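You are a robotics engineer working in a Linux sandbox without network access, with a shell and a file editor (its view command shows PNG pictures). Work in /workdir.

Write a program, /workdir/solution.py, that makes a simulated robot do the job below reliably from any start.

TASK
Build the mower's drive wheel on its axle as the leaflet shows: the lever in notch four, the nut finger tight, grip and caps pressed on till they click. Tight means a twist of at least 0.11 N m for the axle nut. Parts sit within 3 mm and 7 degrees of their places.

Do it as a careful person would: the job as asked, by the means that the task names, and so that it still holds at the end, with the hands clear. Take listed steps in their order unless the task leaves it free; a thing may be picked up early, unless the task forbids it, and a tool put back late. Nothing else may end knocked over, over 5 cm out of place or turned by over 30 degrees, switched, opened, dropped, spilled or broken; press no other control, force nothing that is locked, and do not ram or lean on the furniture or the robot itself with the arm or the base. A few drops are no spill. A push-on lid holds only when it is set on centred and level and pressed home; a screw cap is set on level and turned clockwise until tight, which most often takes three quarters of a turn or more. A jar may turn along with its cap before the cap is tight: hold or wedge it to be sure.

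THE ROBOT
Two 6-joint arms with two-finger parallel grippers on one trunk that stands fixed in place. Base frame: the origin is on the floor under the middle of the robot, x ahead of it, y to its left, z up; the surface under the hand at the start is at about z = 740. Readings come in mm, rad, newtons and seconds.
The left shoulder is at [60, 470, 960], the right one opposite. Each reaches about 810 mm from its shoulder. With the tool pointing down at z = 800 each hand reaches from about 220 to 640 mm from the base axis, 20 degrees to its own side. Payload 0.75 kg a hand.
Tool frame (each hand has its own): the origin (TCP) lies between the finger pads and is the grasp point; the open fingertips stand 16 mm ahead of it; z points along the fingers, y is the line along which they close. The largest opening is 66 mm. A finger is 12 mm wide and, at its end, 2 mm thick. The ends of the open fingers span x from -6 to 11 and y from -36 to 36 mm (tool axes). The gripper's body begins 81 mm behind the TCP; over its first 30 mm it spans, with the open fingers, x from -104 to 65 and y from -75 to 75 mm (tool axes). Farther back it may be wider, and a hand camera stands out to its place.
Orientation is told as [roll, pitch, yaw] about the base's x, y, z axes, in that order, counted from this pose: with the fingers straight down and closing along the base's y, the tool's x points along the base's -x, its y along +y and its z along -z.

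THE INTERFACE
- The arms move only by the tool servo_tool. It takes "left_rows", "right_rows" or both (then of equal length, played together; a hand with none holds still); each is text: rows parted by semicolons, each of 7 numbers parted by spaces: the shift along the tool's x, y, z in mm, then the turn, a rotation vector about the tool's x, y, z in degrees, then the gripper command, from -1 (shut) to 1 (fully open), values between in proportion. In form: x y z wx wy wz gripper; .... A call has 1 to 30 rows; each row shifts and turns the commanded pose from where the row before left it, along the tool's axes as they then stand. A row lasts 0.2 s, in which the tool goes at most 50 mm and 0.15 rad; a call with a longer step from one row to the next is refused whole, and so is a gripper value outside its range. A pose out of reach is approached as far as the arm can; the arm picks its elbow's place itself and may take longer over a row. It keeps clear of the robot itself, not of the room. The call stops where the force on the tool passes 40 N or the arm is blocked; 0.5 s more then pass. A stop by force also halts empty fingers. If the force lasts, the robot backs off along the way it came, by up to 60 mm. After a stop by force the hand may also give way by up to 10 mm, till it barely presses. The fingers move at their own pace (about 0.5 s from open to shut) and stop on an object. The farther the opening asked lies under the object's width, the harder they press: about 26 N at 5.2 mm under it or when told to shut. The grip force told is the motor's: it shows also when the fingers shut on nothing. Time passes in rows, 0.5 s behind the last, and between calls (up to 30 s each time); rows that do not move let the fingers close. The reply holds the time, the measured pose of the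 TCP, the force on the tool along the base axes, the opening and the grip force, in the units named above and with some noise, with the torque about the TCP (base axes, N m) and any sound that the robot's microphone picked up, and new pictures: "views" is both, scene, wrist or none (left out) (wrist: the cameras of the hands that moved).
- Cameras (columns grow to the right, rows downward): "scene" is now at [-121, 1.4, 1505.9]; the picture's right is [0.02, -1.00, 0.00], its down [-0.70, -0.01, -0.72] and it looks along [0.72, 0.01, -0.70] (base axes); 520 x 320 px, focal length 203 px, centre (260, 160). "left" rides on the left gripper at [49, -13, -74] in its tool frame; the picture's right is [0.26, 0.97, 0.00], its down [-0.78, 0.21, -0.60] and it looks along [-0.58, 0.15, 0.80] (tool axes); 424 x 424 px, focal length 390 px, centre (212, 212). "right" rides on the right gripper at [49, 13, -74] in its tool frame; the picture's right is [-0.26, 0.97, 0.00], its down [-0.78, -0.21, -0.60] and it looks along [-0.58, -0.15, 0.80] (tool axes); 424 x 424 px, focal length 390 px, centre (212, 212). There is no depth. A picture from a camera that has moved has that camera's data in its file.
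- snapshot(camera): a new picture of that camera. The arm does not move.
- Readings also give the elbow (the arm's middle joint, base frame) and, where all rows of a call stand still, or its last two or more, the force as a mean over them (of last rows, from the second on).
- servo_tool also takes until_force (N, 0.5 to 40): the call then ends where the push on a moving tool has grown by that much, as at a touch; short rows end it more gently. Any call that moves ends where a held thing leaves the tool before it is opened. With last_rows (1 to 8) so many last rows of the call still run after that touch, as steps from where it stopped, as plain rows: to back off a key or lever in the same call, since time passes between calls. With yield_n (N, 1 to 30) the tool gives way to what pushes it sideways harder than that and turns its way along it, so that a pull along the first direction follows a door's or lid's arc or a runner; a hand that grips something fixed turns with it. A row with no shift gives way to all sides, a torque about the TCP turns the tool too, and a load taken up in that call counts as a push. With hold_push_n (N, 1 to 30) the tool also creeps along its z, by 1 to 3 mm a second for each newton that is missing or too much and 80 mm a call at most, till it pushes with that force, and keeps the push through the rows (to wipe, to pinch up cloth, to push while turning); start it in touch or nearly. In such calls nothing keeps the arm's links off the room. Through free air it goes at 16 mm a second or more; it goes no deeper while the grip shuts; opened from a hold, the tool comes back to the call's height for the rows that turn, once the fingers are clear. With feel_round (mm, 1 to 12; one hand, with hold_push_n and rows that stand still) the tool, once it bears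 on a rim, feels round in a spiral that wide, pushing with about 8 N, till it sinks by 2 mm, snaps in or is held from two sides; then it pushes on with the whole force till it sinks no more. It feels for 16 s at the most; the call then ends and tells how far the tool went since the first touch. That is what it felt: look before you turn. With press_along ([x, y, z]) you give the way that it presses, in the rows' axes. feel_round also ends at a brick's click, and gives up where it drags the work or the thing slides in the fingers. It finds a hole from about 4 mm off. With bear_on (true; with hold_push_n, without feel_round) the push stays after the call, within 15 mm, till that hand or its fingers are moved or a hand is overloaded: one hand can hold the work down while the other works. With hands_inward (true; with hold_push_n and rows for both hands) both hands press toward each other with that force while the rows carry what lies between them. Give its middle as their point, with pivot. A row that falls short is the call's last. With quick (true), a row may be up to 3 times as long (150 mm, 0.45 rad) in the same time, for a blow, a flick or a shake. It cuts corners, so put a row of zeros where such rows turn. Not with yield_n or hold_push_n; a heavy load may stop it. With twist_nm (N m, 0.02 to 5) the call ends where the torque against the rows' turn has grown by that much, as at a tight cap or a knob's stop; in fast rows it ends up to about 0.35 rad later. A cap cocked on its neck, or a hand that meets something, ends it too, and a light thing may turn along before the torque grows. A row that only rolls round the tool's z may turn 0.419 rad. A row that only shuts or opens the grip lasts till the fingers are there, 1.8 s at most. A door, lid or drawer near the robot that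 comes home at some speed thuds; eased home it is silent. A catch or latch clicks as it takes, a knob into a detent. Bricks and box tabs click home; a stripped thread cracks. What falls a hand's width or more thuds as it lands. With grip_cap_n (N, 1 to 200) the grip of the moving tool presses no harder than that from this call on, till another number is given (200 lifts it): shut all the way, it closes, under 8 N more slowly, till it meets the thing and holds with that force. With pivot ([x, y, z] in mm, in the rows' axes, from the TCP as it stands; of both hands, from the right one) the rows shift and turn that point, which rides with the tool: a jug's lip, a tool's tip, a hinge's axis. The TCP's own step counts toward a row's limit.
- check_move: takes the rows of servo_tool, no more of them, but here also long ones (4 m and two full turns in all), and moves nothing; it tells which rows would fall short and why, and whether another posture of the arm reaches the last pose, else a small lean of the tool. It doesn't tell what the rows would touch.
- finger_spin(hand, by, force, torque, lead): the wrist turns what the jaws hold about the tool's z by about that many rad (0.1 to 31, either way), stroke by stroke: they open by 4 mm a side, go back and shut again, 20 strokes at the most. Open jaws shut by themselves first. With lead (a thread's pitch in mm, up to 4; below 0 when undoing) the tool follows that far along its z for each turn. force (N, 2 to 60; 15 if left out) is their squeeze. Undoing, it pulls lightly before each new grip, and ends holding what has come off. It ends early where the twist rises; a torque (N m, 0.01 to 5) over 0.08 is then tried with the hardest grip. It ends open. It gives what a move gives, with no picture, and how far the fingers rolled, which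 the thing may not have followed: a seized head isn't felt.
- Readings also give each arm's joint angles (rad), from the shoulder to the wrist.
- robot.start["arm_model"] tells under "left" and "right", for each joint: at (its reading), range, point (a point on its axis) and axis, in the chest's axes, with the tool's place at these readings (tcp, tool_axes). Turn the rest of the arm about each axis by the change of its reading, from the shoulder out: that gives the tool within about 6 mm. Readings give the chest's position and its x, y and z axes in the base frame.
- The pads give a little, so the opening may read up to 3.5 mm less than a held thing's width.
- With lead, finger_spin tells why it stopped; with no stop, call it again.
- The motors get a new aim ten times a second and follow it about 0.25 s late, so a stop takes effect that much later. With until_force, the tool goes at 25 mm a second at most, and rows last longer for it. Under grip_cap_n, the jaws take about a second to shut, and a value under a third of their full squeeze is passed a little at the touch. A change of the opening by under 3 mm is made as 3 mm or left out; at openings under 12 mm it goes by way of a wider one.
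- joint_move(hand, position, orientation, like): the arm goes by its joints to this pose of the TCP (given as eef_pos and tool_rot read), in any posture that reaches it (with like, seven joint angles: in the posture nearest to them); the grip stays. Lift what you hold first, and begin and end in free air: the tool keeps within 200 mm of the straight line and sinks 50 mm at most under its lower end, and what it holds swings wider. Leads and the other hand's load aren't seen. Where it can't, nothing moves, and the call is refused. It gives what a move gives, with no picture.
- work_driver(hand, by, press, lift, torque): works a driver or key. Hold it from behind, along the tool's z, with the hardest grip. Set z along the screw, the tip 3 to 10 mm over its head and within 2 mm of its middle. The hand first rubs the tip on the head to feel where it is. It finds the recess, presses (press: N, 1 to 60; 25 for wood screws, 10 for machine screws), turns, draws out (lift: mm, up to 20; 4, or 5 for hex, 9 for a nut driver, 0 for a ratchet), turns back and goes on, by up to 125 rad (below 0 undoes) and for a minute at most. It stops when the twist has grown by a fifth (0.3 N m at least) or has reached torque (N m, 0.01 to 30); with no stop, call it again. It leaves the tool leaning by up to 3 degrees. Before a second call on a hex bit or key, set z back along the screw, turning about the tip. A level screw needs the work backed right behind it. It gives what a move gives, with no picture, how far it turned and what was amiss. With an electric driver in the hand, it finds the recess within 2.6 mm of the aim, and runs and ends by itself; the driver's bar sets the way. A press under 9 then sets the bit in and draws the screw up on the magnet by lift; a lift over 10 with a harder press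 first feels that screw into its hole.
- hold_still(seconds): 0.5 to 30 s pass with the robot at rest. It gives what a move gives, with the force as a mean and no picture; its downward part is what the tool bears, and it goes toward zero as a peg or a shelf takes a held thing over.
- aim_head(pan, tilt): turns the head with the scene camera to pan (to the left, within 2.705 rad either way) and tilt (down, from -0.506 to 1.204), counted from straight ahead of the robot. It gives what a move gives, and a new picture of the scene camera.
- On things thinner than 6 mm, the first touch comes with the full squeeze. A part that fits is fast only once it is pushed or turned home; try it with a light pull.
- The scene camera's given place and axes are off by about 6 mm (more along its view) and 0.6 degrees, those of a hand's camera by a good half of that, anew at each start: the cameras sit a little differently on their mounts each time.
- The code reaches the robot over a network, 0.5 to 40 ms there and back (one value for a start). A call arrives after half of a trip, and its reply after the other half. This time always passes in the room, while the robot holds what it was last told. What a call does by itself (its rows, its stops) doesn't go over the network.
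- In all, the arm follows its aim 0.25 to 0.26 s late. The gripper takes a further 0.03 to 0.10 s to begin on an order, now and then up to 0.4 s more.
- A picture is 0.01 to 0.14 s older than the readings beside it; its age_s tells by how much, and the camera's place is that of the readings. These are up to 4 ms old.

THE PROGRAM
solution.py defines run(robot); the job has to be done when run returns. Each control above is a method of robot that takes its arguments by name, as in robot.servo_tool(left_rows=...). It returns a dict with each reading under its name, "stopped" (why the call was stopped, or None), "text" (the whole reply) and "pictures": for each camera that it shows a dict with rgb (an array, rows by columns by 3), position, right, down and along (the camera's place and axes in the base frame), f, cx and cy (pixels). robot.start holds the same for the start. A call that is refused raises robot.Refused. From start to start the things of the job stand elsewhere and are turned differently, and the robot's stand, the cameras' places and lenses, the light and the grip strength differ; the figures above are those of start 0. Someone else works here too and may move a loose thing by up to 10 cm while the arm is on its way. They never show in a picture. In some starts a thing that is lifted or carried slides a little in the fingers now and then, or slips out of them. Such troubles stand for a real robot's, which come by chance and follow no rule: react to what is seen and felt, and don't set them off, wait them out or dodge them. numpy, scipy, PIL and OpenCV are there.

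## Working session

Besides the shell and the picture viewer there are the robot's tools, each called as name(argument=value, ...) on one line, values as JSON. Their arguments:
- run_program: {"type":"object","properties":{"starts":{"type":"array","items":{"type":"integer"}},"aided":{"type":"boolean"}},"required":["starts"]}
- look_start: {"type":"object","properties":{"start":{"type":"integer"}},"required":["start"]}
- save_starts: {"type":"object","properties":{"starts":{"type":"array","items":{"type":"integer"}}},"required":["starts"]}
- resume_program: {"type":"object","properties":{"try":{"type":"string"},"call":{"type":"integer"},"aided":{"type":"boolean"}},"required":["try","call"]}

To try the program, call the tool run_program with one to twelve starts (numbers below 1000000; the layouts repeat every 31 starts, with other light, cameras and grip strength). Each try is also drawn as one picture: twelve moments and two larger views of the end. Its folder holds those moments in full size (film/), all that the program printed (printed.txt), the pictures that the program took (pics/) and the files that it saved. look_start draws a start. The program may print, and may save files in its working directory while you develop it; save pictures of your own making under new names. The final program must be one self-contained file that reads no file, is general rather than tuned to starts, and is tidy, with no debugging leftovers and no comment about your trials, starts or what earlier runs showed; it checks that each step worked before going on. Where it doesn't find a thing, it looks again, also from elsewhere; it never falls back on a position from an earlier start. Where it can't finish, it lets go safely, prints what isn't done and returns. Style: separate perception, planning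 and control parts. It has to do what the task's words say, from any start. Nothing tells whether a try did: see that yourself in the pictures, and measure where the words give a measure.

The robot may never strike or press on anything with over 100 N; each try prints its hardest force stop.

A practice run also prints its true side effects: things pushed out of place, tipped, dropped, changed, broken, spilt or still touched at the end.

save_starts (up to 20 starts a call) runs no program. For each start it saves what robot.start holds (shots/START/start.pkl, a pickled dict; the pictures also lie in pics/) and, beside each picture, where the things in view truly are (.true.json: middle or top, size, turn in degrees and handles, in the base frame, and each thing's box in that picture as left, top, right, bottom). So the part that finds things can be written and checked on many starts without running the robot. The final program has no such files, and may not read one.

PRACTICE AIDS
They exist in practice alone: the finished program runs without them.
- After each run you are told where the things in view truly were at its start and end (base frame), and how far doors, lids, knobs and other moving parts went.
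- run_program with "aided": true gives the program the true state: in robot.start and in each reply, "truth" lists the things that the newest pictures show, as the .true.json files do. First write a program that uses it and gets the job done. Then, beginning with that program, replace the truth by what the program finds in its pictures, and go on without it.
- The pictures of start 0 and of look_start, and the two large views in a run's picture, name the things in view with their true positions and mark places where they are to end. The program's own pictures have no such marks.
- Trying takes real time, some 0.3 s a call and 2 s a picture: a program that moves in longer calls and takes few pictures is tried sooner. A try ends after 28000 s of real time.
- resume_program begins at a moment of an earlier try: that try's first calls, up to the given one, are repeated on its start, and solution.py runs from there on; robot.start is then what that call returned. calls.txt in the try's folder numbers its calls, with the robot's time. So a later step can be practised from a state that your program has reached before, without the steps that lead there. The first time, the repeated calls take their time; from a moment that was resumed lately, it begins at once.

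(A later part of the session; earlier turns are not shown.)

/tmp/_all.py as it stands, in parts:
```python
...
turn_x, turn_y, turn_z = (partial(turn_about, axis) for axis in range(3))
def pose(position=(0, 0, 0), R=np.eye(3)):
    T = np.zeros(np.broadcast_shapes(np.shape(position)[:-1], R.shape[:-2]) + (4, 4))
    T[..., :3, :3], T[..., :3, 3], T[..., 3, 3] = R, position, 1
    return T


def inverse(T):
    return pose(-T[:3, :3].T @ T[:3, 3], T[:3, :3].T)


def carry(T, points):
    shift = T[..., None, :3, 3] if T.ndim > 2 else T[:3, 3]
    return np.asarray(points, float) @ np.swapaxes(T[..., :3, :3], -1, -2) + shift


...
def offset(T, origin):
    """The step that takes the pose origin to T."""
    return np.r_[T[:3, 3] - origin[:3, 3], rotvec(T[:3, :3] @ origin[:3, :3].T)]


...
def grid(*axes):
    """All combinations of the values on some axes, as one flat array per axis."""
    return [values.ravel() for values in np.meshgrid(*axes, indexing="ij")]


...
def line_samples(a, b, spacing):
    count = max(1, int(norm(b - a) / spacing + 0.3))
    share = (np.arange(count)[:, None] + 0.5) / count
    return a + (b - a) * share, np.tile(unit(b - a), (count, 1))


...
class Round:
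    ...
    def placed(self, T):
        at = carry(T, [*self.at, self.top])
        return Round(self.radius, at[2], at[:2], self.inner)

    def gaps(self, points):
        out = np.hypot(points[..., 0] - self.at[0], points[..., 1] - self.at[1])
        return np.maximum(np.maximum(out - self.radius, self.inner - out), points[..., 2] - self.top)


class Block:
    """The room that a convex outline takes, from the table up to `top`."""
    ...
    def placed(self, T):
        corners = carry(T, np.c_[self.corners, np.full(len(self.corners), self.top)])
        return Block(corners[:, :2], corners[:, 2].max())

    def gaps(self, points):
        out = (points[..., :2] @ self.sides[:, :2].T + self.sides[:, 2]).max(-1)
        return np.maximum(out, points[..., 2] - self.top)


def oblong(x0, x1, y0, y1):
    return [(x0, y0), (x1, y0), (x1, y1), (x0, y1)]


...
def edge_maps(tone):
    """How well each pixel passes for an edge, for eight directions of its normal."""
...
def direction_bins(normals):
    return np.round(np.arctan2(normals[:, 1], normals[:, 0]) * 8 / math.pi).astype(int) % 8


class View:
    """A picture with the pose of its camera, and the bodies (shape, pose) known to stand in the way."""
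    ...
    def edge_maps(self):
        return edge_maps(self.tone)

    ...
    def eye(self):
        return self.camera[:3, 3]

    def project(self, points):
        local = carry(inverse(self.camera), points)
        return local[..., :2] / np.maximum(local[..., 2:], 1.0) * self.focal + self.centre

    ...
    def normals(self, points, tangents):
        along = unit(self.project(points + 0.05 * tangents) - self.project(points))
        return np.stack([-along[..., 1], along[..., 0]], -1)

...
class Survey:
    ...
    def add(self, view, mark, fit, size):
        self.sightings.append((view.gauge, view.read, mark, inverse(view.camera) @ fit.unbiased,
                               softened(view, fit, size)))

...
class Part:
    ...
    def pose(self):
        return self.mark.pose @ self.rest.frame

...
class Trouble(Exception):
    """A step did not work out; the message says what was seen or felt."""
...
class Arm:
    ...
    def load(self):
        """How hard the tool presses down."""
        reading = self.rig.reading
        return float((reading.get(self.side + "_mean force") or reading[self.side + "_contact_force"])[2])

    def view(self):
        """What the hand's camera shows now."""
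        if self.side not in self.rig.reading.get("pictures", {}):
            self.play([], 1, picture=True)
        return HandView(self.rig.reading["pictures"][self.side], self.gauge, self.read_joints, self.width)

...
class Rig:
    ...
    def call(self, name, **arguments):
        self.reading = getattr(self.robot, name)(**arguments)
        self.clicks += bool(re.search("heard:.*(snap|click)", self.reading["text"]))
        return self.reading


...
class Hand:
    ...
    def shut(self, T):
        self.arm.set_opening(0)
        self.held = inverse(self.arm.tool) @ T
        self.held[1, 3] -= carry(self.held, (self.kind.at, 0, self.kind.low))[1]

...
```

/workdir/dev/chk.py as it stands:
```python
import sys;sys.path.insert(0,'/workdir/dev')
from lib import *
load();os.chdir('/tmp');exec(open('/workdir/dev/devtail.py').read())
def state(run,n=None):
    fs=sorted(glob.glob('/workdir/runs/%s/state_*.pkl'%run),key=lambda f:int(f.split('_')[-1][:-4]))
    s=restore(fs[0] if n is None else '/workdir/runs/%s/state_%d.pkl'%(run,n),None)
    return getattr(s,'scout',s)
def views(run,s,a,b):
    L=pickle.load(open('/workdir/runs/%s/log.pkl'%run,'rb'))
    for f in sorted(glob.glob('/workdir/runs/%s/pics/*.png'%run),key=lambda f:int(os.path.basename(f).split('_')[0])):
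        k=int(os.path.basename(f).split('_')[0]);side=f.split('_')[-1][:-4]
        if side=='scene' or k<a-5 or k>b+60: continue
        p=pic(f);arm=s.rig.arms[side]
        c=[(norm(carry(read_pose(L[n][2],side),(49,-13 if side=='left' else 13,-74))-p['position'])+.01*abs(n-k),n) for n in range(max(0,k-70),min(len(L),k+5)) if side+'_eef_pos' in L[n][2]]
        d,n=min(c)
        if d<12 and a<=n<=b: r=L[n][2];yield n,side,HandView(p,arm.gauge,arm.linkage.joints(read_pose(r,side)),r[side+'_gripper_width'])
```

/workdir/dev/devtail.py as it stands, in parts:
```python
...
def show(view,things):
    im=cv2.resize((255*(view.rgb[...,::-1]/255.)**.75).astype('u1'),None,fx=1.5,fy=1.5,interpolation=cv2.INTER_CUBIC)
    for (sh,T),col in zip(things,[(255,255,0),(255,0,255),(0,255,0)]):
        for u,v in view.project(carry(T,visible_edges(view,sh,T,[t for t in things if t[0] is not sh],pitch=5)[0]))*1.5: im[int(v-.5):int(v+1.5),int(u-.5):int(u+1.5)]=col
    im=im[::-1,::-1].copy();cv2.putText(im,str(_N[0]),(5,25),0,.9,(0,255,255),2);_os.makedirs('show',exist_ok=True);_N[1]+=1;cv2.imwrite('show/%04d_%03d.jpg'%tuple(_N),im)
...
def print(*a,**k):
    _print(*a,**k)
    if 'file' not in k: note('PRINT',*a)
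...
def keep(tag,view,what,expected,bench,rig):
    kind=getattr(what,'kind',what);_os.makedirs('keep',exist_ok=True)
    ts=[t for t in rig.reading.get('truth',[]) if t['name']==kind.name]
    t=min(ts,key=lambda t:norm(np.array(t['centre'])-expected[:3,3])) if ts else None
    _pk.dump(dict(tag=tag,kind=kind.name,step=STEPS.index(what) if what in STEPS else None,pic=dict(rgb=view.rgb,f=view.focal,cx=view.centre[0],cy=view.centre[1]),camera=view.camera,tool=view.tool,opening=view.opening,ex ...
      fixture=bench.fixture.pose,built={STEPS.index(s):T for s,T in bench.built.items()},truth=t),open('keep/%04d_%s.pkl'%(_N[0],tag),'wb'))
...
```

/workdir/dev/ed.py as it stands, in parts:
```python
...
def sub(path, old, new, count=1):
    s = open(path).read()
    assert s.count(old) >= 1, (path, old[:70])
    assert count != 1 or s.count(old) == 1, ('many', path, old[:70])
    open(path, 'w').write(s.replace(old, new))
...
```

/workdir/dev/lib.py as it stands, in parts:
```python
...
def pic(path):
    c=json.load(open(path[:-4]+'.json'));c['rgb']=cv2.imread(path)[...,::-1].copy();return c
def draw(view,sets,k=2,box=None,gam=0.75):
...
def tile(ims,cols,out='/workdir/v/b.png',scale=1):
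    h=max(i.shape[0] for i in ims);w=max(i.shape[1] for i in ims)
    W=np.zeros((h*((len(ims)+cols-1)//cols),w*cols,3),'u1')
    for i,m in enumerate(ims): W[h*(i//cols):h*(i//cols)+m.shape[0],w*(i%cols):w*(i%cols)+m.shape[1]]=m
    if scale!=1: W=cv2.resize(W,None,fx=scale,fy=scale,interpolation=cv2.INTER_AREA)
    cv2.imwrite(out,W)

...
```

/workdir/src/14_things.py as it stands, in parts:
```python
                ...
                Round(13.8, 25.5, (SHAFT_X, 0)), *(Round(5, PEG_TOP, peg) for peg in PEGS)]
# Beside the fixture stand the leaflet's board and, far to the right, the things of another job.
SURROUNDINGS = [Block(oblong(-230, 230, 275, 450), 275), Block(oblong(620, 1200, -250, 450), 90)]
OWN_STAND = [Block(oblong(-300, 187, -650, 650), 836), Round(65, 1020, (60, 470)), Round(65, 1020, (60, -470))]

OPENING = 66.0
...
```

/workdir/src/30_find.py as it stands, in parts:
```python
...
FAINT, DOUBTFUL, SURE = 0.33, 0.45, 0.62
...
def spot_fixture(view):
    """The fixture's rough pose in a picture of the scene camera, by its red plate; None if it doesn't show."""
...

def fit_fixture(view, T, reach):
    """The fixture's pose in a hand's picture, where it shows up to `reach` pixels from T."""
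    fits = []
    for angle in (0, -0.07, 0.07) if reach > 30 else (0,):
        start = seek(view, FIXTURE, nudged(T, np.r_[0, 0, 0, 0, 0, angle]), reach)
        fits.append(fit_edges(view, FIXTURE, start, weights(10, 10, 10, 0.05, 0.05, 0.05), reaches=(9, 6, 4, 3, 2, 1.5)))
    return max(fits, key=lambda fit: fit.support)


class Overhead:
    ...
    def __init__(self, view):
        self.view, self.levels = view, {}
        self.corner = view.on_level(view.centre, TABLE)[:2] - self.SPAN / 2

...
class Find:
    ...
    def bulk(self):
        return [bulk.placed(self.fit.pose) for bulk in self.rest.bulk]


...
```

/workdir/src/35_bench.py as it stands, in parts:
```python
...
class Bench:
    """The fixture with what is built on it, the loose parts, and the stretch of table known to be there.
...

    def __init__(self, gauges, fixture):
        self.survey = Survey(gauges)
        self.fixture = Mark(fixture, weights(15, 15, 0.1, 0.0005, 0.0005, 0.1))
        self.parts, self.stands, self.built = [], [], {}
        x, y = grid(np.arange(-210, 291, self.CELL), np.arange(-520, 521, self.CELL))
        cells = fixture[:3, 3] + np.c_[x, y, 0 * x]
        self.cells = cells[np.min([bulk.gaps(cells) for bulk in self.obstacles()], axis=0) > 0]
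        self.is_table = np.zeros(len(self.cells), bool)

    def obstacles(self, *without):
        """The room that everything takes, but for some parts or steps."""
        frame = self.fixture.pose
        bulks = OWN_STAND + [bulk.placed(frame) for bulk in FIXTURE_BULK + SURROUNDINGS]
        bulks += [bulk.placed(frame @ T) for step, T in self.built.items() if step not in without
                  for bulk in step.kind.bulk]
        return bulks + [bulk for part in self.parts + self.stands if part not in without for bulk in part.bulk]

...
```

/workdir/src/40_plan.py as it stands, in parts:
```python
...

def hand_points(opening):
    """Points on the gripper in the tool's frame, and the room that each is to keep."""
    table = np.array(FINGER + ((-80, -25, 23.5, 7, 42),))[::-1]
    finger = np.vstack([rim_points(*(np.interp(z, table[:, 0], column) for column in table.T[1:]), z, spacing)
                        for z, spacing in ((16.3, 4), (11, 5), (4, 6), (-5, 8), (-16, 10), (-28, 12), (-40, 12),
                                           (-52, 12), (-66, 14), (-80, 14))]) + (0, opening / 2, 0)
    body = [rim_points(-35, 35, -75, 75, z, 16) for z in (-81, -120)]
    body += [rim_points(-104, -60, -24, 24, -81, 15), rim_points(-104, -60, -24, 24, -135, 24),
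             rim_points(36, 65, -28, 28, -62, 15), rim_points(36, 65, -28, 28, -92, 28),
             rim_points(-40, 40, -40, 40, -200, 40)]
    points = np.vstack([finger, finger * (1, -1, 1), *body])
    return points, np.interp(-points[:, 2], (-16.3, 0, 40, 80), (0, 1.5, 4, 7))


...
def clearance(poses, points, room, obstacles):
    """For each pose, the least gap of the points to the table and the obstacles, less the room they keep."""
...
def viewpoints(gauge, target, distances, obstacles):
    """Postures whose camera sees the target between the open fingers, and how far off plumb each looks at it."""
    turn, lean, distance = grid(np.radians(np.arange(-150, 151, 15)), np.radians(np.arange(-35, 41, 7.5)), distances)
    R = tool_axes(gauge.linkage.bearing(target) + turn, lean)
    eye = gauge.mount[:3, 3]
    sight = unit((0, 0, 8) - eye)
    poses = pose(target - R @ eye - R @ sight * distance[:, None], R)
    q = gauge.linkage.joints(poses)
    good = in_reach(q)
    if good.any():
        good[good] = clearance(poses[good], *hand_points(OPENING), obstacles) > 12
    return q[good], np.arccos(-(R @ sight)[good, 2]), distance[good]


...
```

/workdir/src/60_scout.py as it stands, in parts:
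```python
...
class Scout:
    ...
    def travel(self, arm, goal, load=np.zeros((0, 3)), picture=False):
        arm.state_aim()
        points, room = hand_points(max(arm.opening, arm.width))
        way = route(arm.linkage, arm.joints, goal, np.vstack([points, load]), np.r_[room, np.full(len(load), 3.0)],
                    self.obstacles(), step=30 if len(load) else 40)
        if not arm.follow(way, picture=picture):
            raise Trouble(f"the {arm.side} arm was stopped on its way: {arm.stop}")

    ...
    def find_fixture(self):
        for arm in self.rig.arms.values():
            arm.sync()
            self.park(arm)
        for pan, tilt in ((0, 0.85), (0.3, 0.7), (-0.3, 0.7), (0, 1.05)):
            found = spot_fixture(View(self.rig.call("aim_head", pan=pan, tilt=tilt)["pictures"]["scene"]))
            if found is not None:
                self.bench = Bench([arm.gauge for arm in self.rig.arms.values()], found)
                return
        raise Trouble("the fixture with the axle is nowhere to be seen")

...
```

```bash
cd /workdir && cat src/20_fit.py src/25_calib.py
```

```text
# ====================================================================== perception: pictures and edge fits

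def sample(image, pixels):
    """The image at any array of pixel places, interpolated."""
    flat = (pixels.reshape(-1, 2) - 0.5).astype(np.float32)
    rows = 1 + len(flat) // 1024
    grid = np.resize(flat, (rows, 1024, 2))
    values = cv2.remap(image, grid, None, cv2.INTER_LINEAR, borderMode=cv2.BORDER_REPLICATE)
    return values.reshape(rows * 1024, -1)[:len(flat)].reshape(pixels.shape[:-1] + image.shape[2:])


def edge_maps(tone):
    """How well each pixel passes for an edge, for eight directions of its normal."""
    gx, gy = (cv2.Sobel(tone, cv2.CV_32F, dx, 1 - dx, scale=0.19) for dx in (1, 0))
    xx, xy, yy = (cv2.transform(product, np.ones((1, 3))) for product in (gx * gx, gx * gy, gy * gy))
    maps = []
    for angle in np.arange(8) * math.pi / 8:
        c, s = math.cos(angle), math.sin(angle)
        across = c * c * xx + 2 * c * s * xy + s * s * yy
        maps.append(cv2.GaussianBlur(across / (4 * (xx + yy) - 3 * across + 0.5 ** 2), (0, 0), 1.0))
    return np.array(maps)


def direction_bins(normals):
    return np.round(np.arctan2(normals[:, 1], normals[:, 0]) * 8 / math.pi).astype(int) % 8


class View:
    """A picture with the pose of its camera, and the bodies (shape, pose) known to stand in the way."""

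    def __init__(self, picture, camera=None, screens=()):
        self.rgb = np.asarray(picture["rgb"])
        self.focal = float(picture["f"])
        self.centre = np.array([picture["cx"], picture["cy"]], float)
        self.size = np.array(self.rgb.shape[1::-1])
        self.camera = camera_pose(picture) if camera is None else camera
        self.screens = list(screens)
        self.tone = cv2.GaussianBlur(np.sqrt(self.rgb.astype(np.float32) + 6), (0, 0), 0.6)

    @cached_property
    def edge_maps(self):
        return edge_maps(self.tone)

    @property
    def eye(self):
        return self.camera[:3, 3]

    def project(self, points):
        local = carry(inverse(self.camera), points)
        return local[..., :2] / np.maximum(local[..., 2:], 1.0) * self.focal + self.centre

    def rays(self, pixels):
        flat = (np.asarray(pixels, float) - self.centre) / self.focal
        return unit(np.concatenate([flat, np.ones_like(flat[..., :1])], -1) @ self.camera[:3, :3].T)

    def on_level(self, pixels, height):
        rays = self.rays(pixels)
        return self.eye + rays * (height - self.eye[2]) / np.minimum(rays[..., 2:], -1e-3)

    def framed(self, pixels, margin=3):
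        return ((pixels > margin) & (pixels < self.size - margin)).all(-1)

    def unhidden(self, points, bodies):
        shown = np.ones(len(points), bool)
        way = self.eye - points
        reach, ray = np.linalg.norm(way, axis=1), unit(way)
        for shape, T in bodies:
            if shown.any():
                shown[shown] = shape.hit(T, points[shown], ray[shown]) > reach[shown] - 15
        return shown

    def sees(self, points, bodies=()):
        """Which points are in the picture and hidden by no known body."""
        shown = self.framed(self.project(points))
        shown[shown] = self.unhidden(points[shown], [*bodies, *self.screens])
        return shown

    def normals(self, points, tangents):
        along = unit(self.project(points + 0.05 * tangents) - self.project(points))
        return np.stack([-along[..., 1], along[..., 0]], -1)

    def contrast(self, pixels, normals, steps):
        """The colour step across each edge sample, at each of `steps` pixels along its normal."""
        line = np.r_[steps[0] - 1, steps[0] - 0.5, steps, steps[-1] + 0.5, steps[-1] + 1]
        places = pixels[:, None] + line[:, None] * normals[:, None]
        aside = np.c_[normals[:, 1], -normals[:, 0]][:, None]
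        tone = sum(sample(self.tone, places + k * aside) for k in (-1.2, 0, 1.2)) / 3
        return np.linalg.norm(tone[:, 3:-1] - tone[:, 1:-3], axis=-1)


def camera_pose(picture):
    axes = np.array([picture["right"], picture["down"], picture["along"]], float).T
    left, _, right = np.linalg.svd(axes)
    return pose(picture["position"], left @ right)


@dataclass
class Fit:
    """A pose found in a picture.

    `support` is the share of `count` edge samples that the picture bears out. `unbiased` is the pose by the
    picture alone, and `weight` tells how firmly the picture holds it.
    """
    pose: np.ndarray
    support: float = 0.0
    count: int = 0
    weight: np.ndarray = field(default_factory=lambda: np.zeros((6, 6)))
    unbiased: np.ndarray = None


def visible_edges(view, shape, T, bodies=(), pitch=3.0):
    spacing = pitch * norm(view.eye - T[:3, 3]) / view.focal
    points, tangents = shape.edges(T, view.eye, spacing)
    shown = view.sees(carry(T, points), [(shape, T), *bodies])
    return points[shown], tangents[shown]


def share_in_sight(view, shape, T, bodies=()):
    """The share of a shape's near side that is in the picture and behind nothing else."""
    points = carry(T, shape.edges(T, view.eye, 4.0)[0])
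    points = points[view.unhidden(points, [(shape, T)])]
    return float(view.sees(points, bodies).mean()) if len(points) else 0.0


def match_edges(view, points, tangents, reach):
    """For each edge sample: its pixel, its normal, how far off the picture's edge lies, and that edge's worth."""
    pixels, normals = view.project(points), view.normals(points, tangents)
    steps = np.arange(-math.ceil(reach) - 1, math.ceil(reach) + 1.1, 0.5)
    contrast = view.contrast(pixels, normals, steps)
    left, middle, right = contrast[:, :-2], contrast[:, 1:-1], contrast[:, 2:]
    worth = middle ** 2 / (middle ** 2 + 0.45 ** 2) * ((middle >= left) & (middle > right))
    best = np.argmax(worth * middle ** 0.3 * np.exp(-0.5 * (steps[1:-1] / (0.6 * reach)) ** 2), axis=1)
    row = np.arange(len(points))
    left, middle, right = left[row, best], middle[row, best], right[row, best]
    gap = steps[1:-1][best] + 0.25 * np.clip((right - left) / np.maximum(2 * middle - left - right, 1e-6), -1, 1)
    return pixels, normals, gap, worth[row, best]


def pixel_rates(view, points, normals, origin):
    """How fast each sample moves along its normal as the shape shifts, and turns about its origin."""
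    local = carry(inverse(view.camera), points)
    slope = np.c_[normals, -(normals * local[:, :2]).sum(1) / local[:, 2]] * view.focal / local[:, 2:]
    slope = slope @ view.camera[:3, :3].T
    return np.c_[slope, np.cross(points - origin, slope)]


def weights(*spread):
    return np.diag(1 / np.array(spread, float) ** 2)


def fit_edges(view, shape, start, prior, expected=None, bodies=(), reaches=(5, 3, 2, 1.5)):
    """Moves a shape from `start` onto the picture's edges; `prior` weighs its offset from `expected`."""
    T, expected = start, start if expected is None else expected
    for reach in reaches:
        own, own_tangents = visible_edges(view, shape, T, bodies)
        if len(own) < 12:
            return Fit(start)
        for _ in range(3):
            points = carry(T, own)
            _, normals, gap, worth = match_edges(view, points, own_tangents @ T[:3, :3].T, reach)
            rates = pixel_rates(view, points, normals, T[:3, 3])
            step = np.zeros(6)
            for _ in range(3):
                trust = worth / (1 + ((gap - rates @ step) / (0.35 * reach)) ** 2) / (0.9 * reach) ** 2
                weight = rates.T @ (rates * trust[:, None])
                step = np.linalg.solve(weight + prior, rates.T @ (trust * gap) - prior @ offset(T, expected))
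            T = nudged(T, step)
    support = float(np.mean(worth * np.exp(-0.5 * ((gap - rates @ step) / 0.8) ** 2)))
    return Fit(T, support, len(own), weight,
               nudged(T, np.linalg.solve(weight + 0.02 * prior, prior @ offset(T, expected))))


def seek(view, shape, T, radius, bodies=(), stride=2):
    """The shape slid across the picture, by up to `radius` pixels, to where its edges match best."""
    own, tangents = visible_edges(view, shape, T, bodies, pitch=4.0)
    if len(own) < 12:
        return T
    thin = slice(None, None, 1 + len(own) // 400)
    points, tangents = carry(T, own[thin]), tangents[thin] @ T[:3, :3].T
    pixels, normals = view.project(points).astype(int), view.normals(points, tangents)
    way = direction_bins(normals)
    span = int(radius // stride) * stride
    maps = np.pad(view.edge_maps, ((0, 0), (span, span), (span, span)), constant_values=0.15)
    score = sum(maps[w, v:v + 2 * span + 1:stride, u:u + 2 * span + 1:stride] for w, (u, v) in zip(way, pixels))
    shifts = np.arange(-span, span + 1, stride)
    score = score * (1 - 0.12 * (shifts[:, None] ** 2 + shifts ** 2) / radius ** 2)
    row, column = np.unravel_index(np.argmax(score), score.shape)
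    middle = pixels.mean(0)
    R = swing(view.rays(middle), view.rays(middle + (shifts[column], shifts[row])))
    return shifted(T, (R - np.eye(3)) @ (points.mean(0) - view.eye))



# ====================================================================== perception: calibration

ON_TABLE = weights(30, 30, 0.25, 0.002, 0.002, 0.4)


class Gauge:
    """Turns one arm's readings into true poses, by the errors of its joints and of its camera's mount."""

    SPREAD = np.r_[0.02, 0.015, 0.02, 0.04, 0.04, 0.04, 4, 4, 4, 0.006, 0.006, 0.006]

    def __init__(self, linkage, tool, picture):
        self.linkage, self.picture = linkage, picture
        self.given_mount = inverse(tool) @ camera_pose(picture)
        self.errors = np.zeros(12)

    @property
    def trim(self):
        return self.errors[:6]

    @property
    def mount(self):
        return nudged(self.given_mount, self.errors[6:])

    def tool(self, read):
        return self.linkage.tool(read + self.trim)

    def open_hand(self):
        """A view that tells what the open fingers hide."""
        return HandView(self.picture, self, np.zeros(6), OPENING)

    def rates(self, read, point):
        """How a point seen by the camera shifts and turns with each error."""
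        tool = self.tool(read)
        axes, lever = tool[:3, :3], point - (tool @ self.mount)[:3, 3]
        by_mount = np.block([[axes, np.cross(axes.T, lever).T], [np.zeros((3, 3)), axes]])
        return np.hstack([self.linkage.rates(read + self.trim, point), by_mount])


class HandView(View):
    """A picture of a hand's camera, placed by that arm's gauge."""

    def __init__(self, picture, gauge, read, opening):
        super().__init__(picture)
        self.gauge, self.read, self.opening = gauge, read, opening
        self.place()

    def place(self):
        self.tool = self.gauge.tool(self.read)
        self.camera = self.tool @ self.gauge.mount
        self.screens = [(finger_shape(self.opening), self.tool)]

    @cached_property
    def openness(self):
        """For each pixel, how many pixels it is from the fingers and the picture's border."""
        mask = np.pad(np.ones(self.size[::-1] - 2, np.uint8), 1)
        for finger in self.screens[0][0].solids:
            corners = self.project(carry(self.tool, finger.corners)).astype(np.int32)
            cv2.fillConvexPoly(mask, cv2.convexHull(corners), 0)
        return cv2.distanceTransform(mask, cv2.DIST_L2, 3)


class Mark:
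    """The pose of something that stands still; `prior` weighs its offset from where it was first taken to be."""

    def __init__(self, T, prior=ON_TABLE):
        self.pose = self.expected = T
        self.prior = prior


def softened(view, fit, size):
    """A fit's weight, allowing for what is unknown of the arm's pose and of the shape, which is `size` across."""
    ray = fit.pose[:3, 3] - view.eye
    doubt = np.diag(np.r_[np.full(3, 0.2), np.full(3, 0.001 + 0.4 / size)] ** 2)
    doubt[:3, :3] += np.outer(ray, ray) * (0.2 / size) ** 2
    return fit.weight @ np.linalg.inv(np.eye(6) + doubt @ fit.weight)


class Survey:
    """Finds the errors of both arms and the poses of all marks together, from every sighting so far."""

    def __init__(self, gauges):
        self.gauges, self.sightings = list(gauges), []

    def add(self, view, mark, fit, size):
        self.sightings.append((view.gauge, view.read, mark, inverse(view.camera) @ fit.unbiased,
                               softened(view, fit, size)))

    def solve(self, rounds=2):
        marks = list(dict.fromkeys(sighting[2] for sighting in self.sightings))
        first = dict(zip(self.gauges, range(0, 24, 12))) | {mark: 24 + 6 * i for i, mark in enumerate(marks)}
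        prior = block_diag(*[weights(*Gauge.SPREAD)] * 2, *(mark.prior for mark in marks))
        for _ in range(rounds):
            drift = np.concatenate([gauge.errors for gauge in self.gauges]
                                   + [offset(mark.pose, mark.expected) for mark in marks])
            terms = []
            for gauge, read, mark, seen, weight in self.sightings:
                T = gauge.tool(read) @ gauge.mount @ seen
                columns = np.r_[first[gauge] + np.arange(12), first[mark] + np.arange(6)]
                terms.append((columns, np.hstack([gauge.rates(read, T[:3, 3]), -np.eye(6)]),
                              offset(T, mark.pose), weight))
            step = self.robust_step(terms, prior, drift)
            for gauge in self.gauges:
                gauge.errors = gauge.errors + step[first[gauge]:first[gauge] + 12]
            for mark in marks:
                mark.pose = nudged(mark.pose, step[first[mark]:first[mark] + 6])

    @staticmethod
    def robust_step(terms, prior, drift):
        trust = np.ones(len(terms))
        for _ in range(4):
            normal, pull = prior.copy(), prior @ drift
            for share, (columns, rates, miss, weight) in zip(trust, terms):
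                normal[np.ix_(columns, columns)] += share * rates.T @ weight @ rates
                pull[columns] += share * rates.T @ weight @ miss
            step = -np.linalg.solve(normal, pull)
            left = [(miss + rates @ step[columns], weight) for columns, rates, miss, weight in terms]
            trust = np.array([1 / (1 + miss @ weight @ miss / 12) for miss, weight in left])
        return step
```

```bash
cd /workdir && cat > /tmp/a.py <<'E'
exec(open('/workdir/dev/chk.py').read())
ims=[]
for run in ('029_start13','029_start18','029_start2','029_start8'):
    f=sorted(glob.glob('/workdir/runs/%s/pics/*scene.png'%run))[-1]
    v=View(pic(f))
    L=pickle.load(open('/workdir/runs/%s/log.pkl'%run,'rb'))
    t=[t for n,kw,r in L[:110] for t in r.get('truth',[]) or [] if t['name']=='leaflet'][0]
    T=pose(t['centre'],turn_z(np.radians(t['yaw'])))
    a,b,c=np.array(t['size'])/2
    P=carry(T,np.transpose(grid([-a,a],[-b,b],[-c,c])))
    u=v.project(T[:3,3])
    ims.append(draw(v,[P],k=4,box=(u[0]-75,max(u[1]-55,0),u[0]+75,max(u[1]-55,0)+110)))
    print(f,t)
tile(ims,2)
E
python3 /tmp/a.py
```

```text
/workdir/runs/029_start13/pics/009_scene.png {'name': 'leaflet', 'centre': [730.0, -38.0, 873.0], 'size': [420.0, 193.0, 265.0], 'yaw': -94.0, 'tilt': 0, 'foot_top_z': [740.0, 1005.0]}
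/workdir/runs/029_start18/pics/008_scene.png {'name': 'leaflet', 'centre': [758.0, -48.0, 873.0], 'size': [420.0, 193.0, 265.0], 'yaw': -79.0, 'tilt': 0, 'foot_top_z': [740.0, 1005.0]}
/workdir/runs/029_start2/pics/009_scene.png {'name': 'leaflet', 'centre': [798.0, -73.0, 873.0], 'size': [420.0, 193.0, 265.0], 'yaw': -87.0, 'tilt': 0, 'foot_top_z': [740.0, 1005.0]}
/workdir/runs/029_start8/pics/009_scene.png {'name': 'leaflet', 'centre': [806.0, -89.0, 873.0], 'size': [420.0, 193.0, 265.0], 'yaw': -89.0, 'tilt': 0, 'foot_top_z': [740.0, 1005.0]}
```

View /workdir/v/b.png

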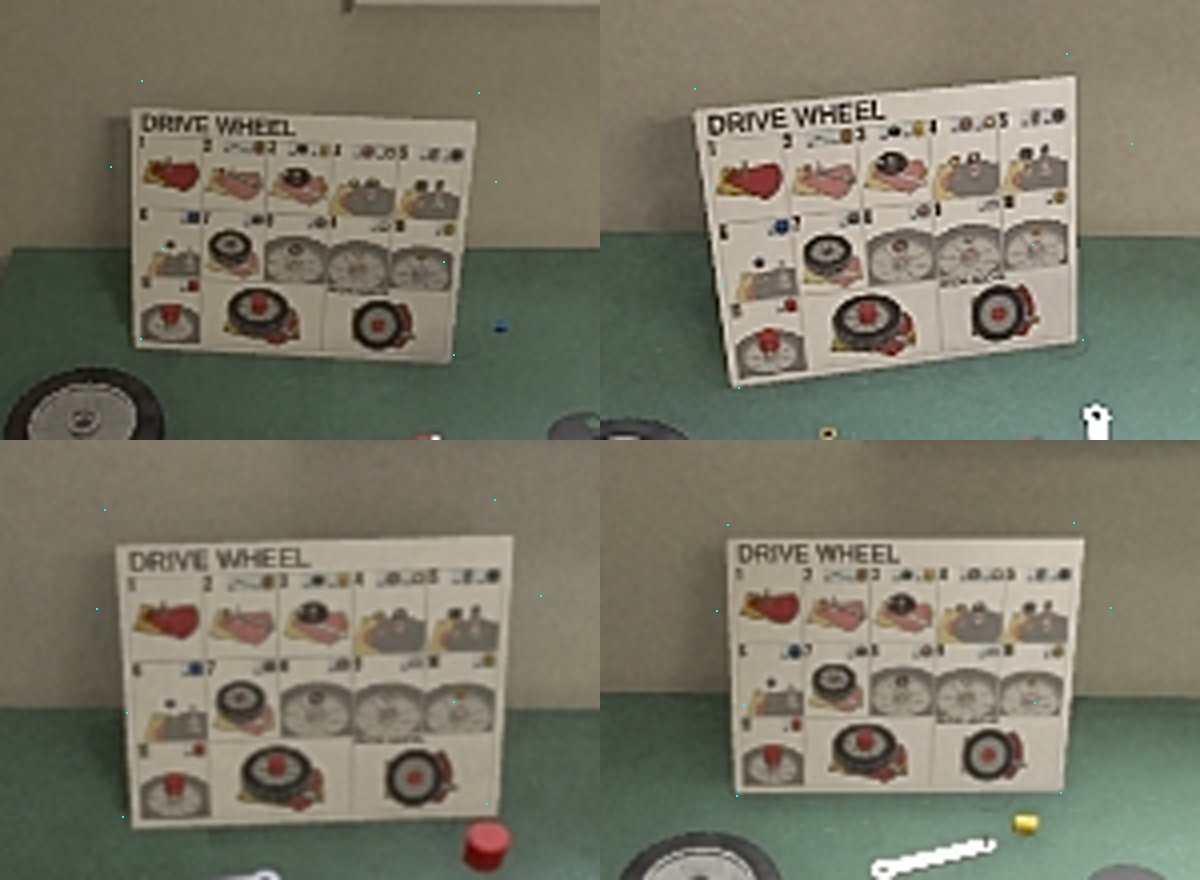

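```bash
cd /workdir && cp -r src src_029 && python3 - <<'E'
exec(open('/workdir/dev/ed.py').read())
sub('src/14_things.py','''# Beside the fixture stand the leaflet's board and, far to the right, the things of another job.
SURROUNDINGS = [Block(oblong(-230, 230, 275, 450), 275), Block(oblong(620, 1200, -250, 450), 90)]
''','''# Far to the sides the table is not searched, so anything may stand there.
OFF_LIMITS = [Block(oblong(620, 1200, -250, 450), 90), Block(oblong(-1200, -620, -250, 450), 90)]
# The leaflet's board leans back from the middle of its lower edge.
BOARD = np.array([(-210, 0, 0), (210, 0, 0), (210, 135, 265), (-210, 135, 265)], float)
BOARD_BULK = [Block(oblong(-228, 228, 34 * i - 15, 210), 67 * (i + 1)) for i in range(4)]
''')
sub('src/30_find.py','''def fit_fixture(view''','''def spot_board(view, fixture):
    """The pose of the leaflet's board behind the fixture, by its outline; None if it doesn't show."""
    sides = [line_samples(a, b, 15) for a, b in zip(BOARD, np.roll(BOARD, -1, 0))]
    points, tangents = (np.vstack(column) for column in zip(*sides))
    x, y, turn = grid(np.arange(-200, 201, 5), np.arange(150, 351, 5), np.radians(np.arange(-21, 22, 1.5)))
    poses = fixture @ pose(np.c_[x, y, 0 * x], turn_z(turn))
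    middle = poses[len(poses) // 2]
    ways = direction_bins(view.normals(carry(middle, points), tangents @ middle[:3, :3].T))
    u, v = np.moveaxis(np.clip(view.project(carry(poses, points)), 0, view.size - 1).astype(int), -1, 0)
    scores = view.edge_maps[ways, v, u].mean(1)
    note("  board", scores.max())  #D
    return poses[np.argmax(scores)] if scores.max() > FAINT else None


def fit_fixture(view''')
sub('src/35_bench.py','def __init__(self, gauges, fixture):','def __init__(self, gauges, fixture, board):')
sub('src/35_bench.py','''        self.parts, self.stands, self.built = [], [], {}
        x, y = grid(np.arange(-210, 291, self.CELL), np.arange(-520, 521, self.CELL))
        cells = fixture[:3, 3] + np.c_[x, y, 0 * x]
        self.cells = cells[np.min([bulk.gaps(cells) for bulk in self.obstacles()], axis=0) > 0]
''','''        self.board = inverse(fixture) @ board
        self.parts, self.stands, self.built = [], [], {}
        x, y = grid(np.arange(-210, 351, self.CELL), np.arange(-520, 521, self.CELL))
        cells = fixture[:3, 3] + np.c_[x, y, 0 * x]
        self.cells = cells[(np.min([bulk.gaps(cells) for bulk in self.obstacles()], axis=0) > 0) & (cells[:, 0] < 780)]
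''')
sub('src/35_bench.py','''FIXTURE_BULK + SURROUNDINGS]
''','''FIXTURE_BULK + OFF_LIMITS]
        bulks += [bulk.placed(frame @ self.board) for bulk in BOARD_BULK]
''')
sub('src/60_scout.py','''            found = spot_fixture(View(self.rig.call("aim_head", pan=pan, tilt=tilt)["pictures"]["scene"]))
            if found is not None:
                self.bench = Bench([arm.gauge for arm in self.rig.arms.values()], found)
                return
        raise Trouble("the fixture with the axle is nowhere to be seen")''','''            view = View(self.rig.call("aim_head", pan=pan, tilt=tilt)["pictures"]["scene"])
            fixture = spot_fixture(view)
            board = None if fixture is None else spot_board(view, fixture)
            if board is not None:
                self.bench = Bench([arm.gauge for arm in self.rig.arms.values()], fixture, board)
                return
        raise Trouble("the fixture with the axle and the leaflet are nowhere to be seen")''')
# swept fingers
sub('src/40_plan.py','''def hand_points(opening):
    """Points on the gripper in the tool's frame, and the room that each is to keep."""''','''def hand_points(*openings):
    """Points on the gripper in the tool's frame, at one opening or more, and the room that each is to keep."""''')
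sub('src/40_plan.py','''(-52, 12), (-66, 14), (-80, 14))]) + (0, opening / 2, 0)
''','''(-52, 12), (-66, 14), (-80, 14))])
    finger = np.vstack([finger + (0, opening / 2, 0) for opening in openings])
''')
sub('src/40_plan.py','''    """Postures whose camera sees the target between the open fingers, and how far off plumb each looks at it."""''','''    """Postures whose camera sees the target between the open fingers, and how far off plumb each looks at it.

    In each of them the fingers also have room to shut.
    """''')
sub('src/40_plan.py','clearance(poses[good], *hand_points(OPENING), obstacles) > 12','clearance(poses[good], *hand_points(0, OPENING / 2, OPENING), obstacles) > 12')
sub('src/60_scout.py','hand_points(max(arm.opening, arm.width))','hand_points(arm.opening, arm.width)')
E
cat > /tmp/a.py <<'E'
exec(open('/workdir/dev/chk.py').read())
note=lambda *a: print(*a,end=' ')
for run in sorted(glob.glob('/workdir/runs/0[12]*_start*')):
    fs=sorted(glob.glob(run+'/pics/*scene.png'))
    if len(fs)<2 or not os.path.exists(run+'/log.pkl'): continue
    s=int(run.split('start')[-1])
    if s in globals().setdefault('done',set()): continue
    L=pickle.load(open(run+'/log.pkl','rb'))
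    ts=[t for n,kw,r in L[:110] for t in r.get('truth',[]) or [] if t['name']=='leaflet']
    if not ts: continue
    done.add(s)
    t=ts[0];T=pose(t['centre'],turn_z(np.radians(t['yaw'])))@pose((0,-96,-133))
    v=View(pic(fs[1]));t0=time.time();F=spot_fixture(v);t1=time.time();B=spot_board(v,F)
    print(os.path.basename(run),None if B is None else offset(inverse(T)@B,np.eye(4))[[0,1,5]]*(1,1,57),round(t1-t0,1),round(time.time()-t1,1))
E
python3 /tmp/a.py
```

```text
Traceback (most recent call last):
  File "/tmp/a.py", line 9, in <module>
    ts=[t for n,kw,r in L[:110] for t in r.get('truth',[]) or [] if t['name']=='leaflet']
              ^^^^^^
ValueError: too many values to unpack (expected 3)
```

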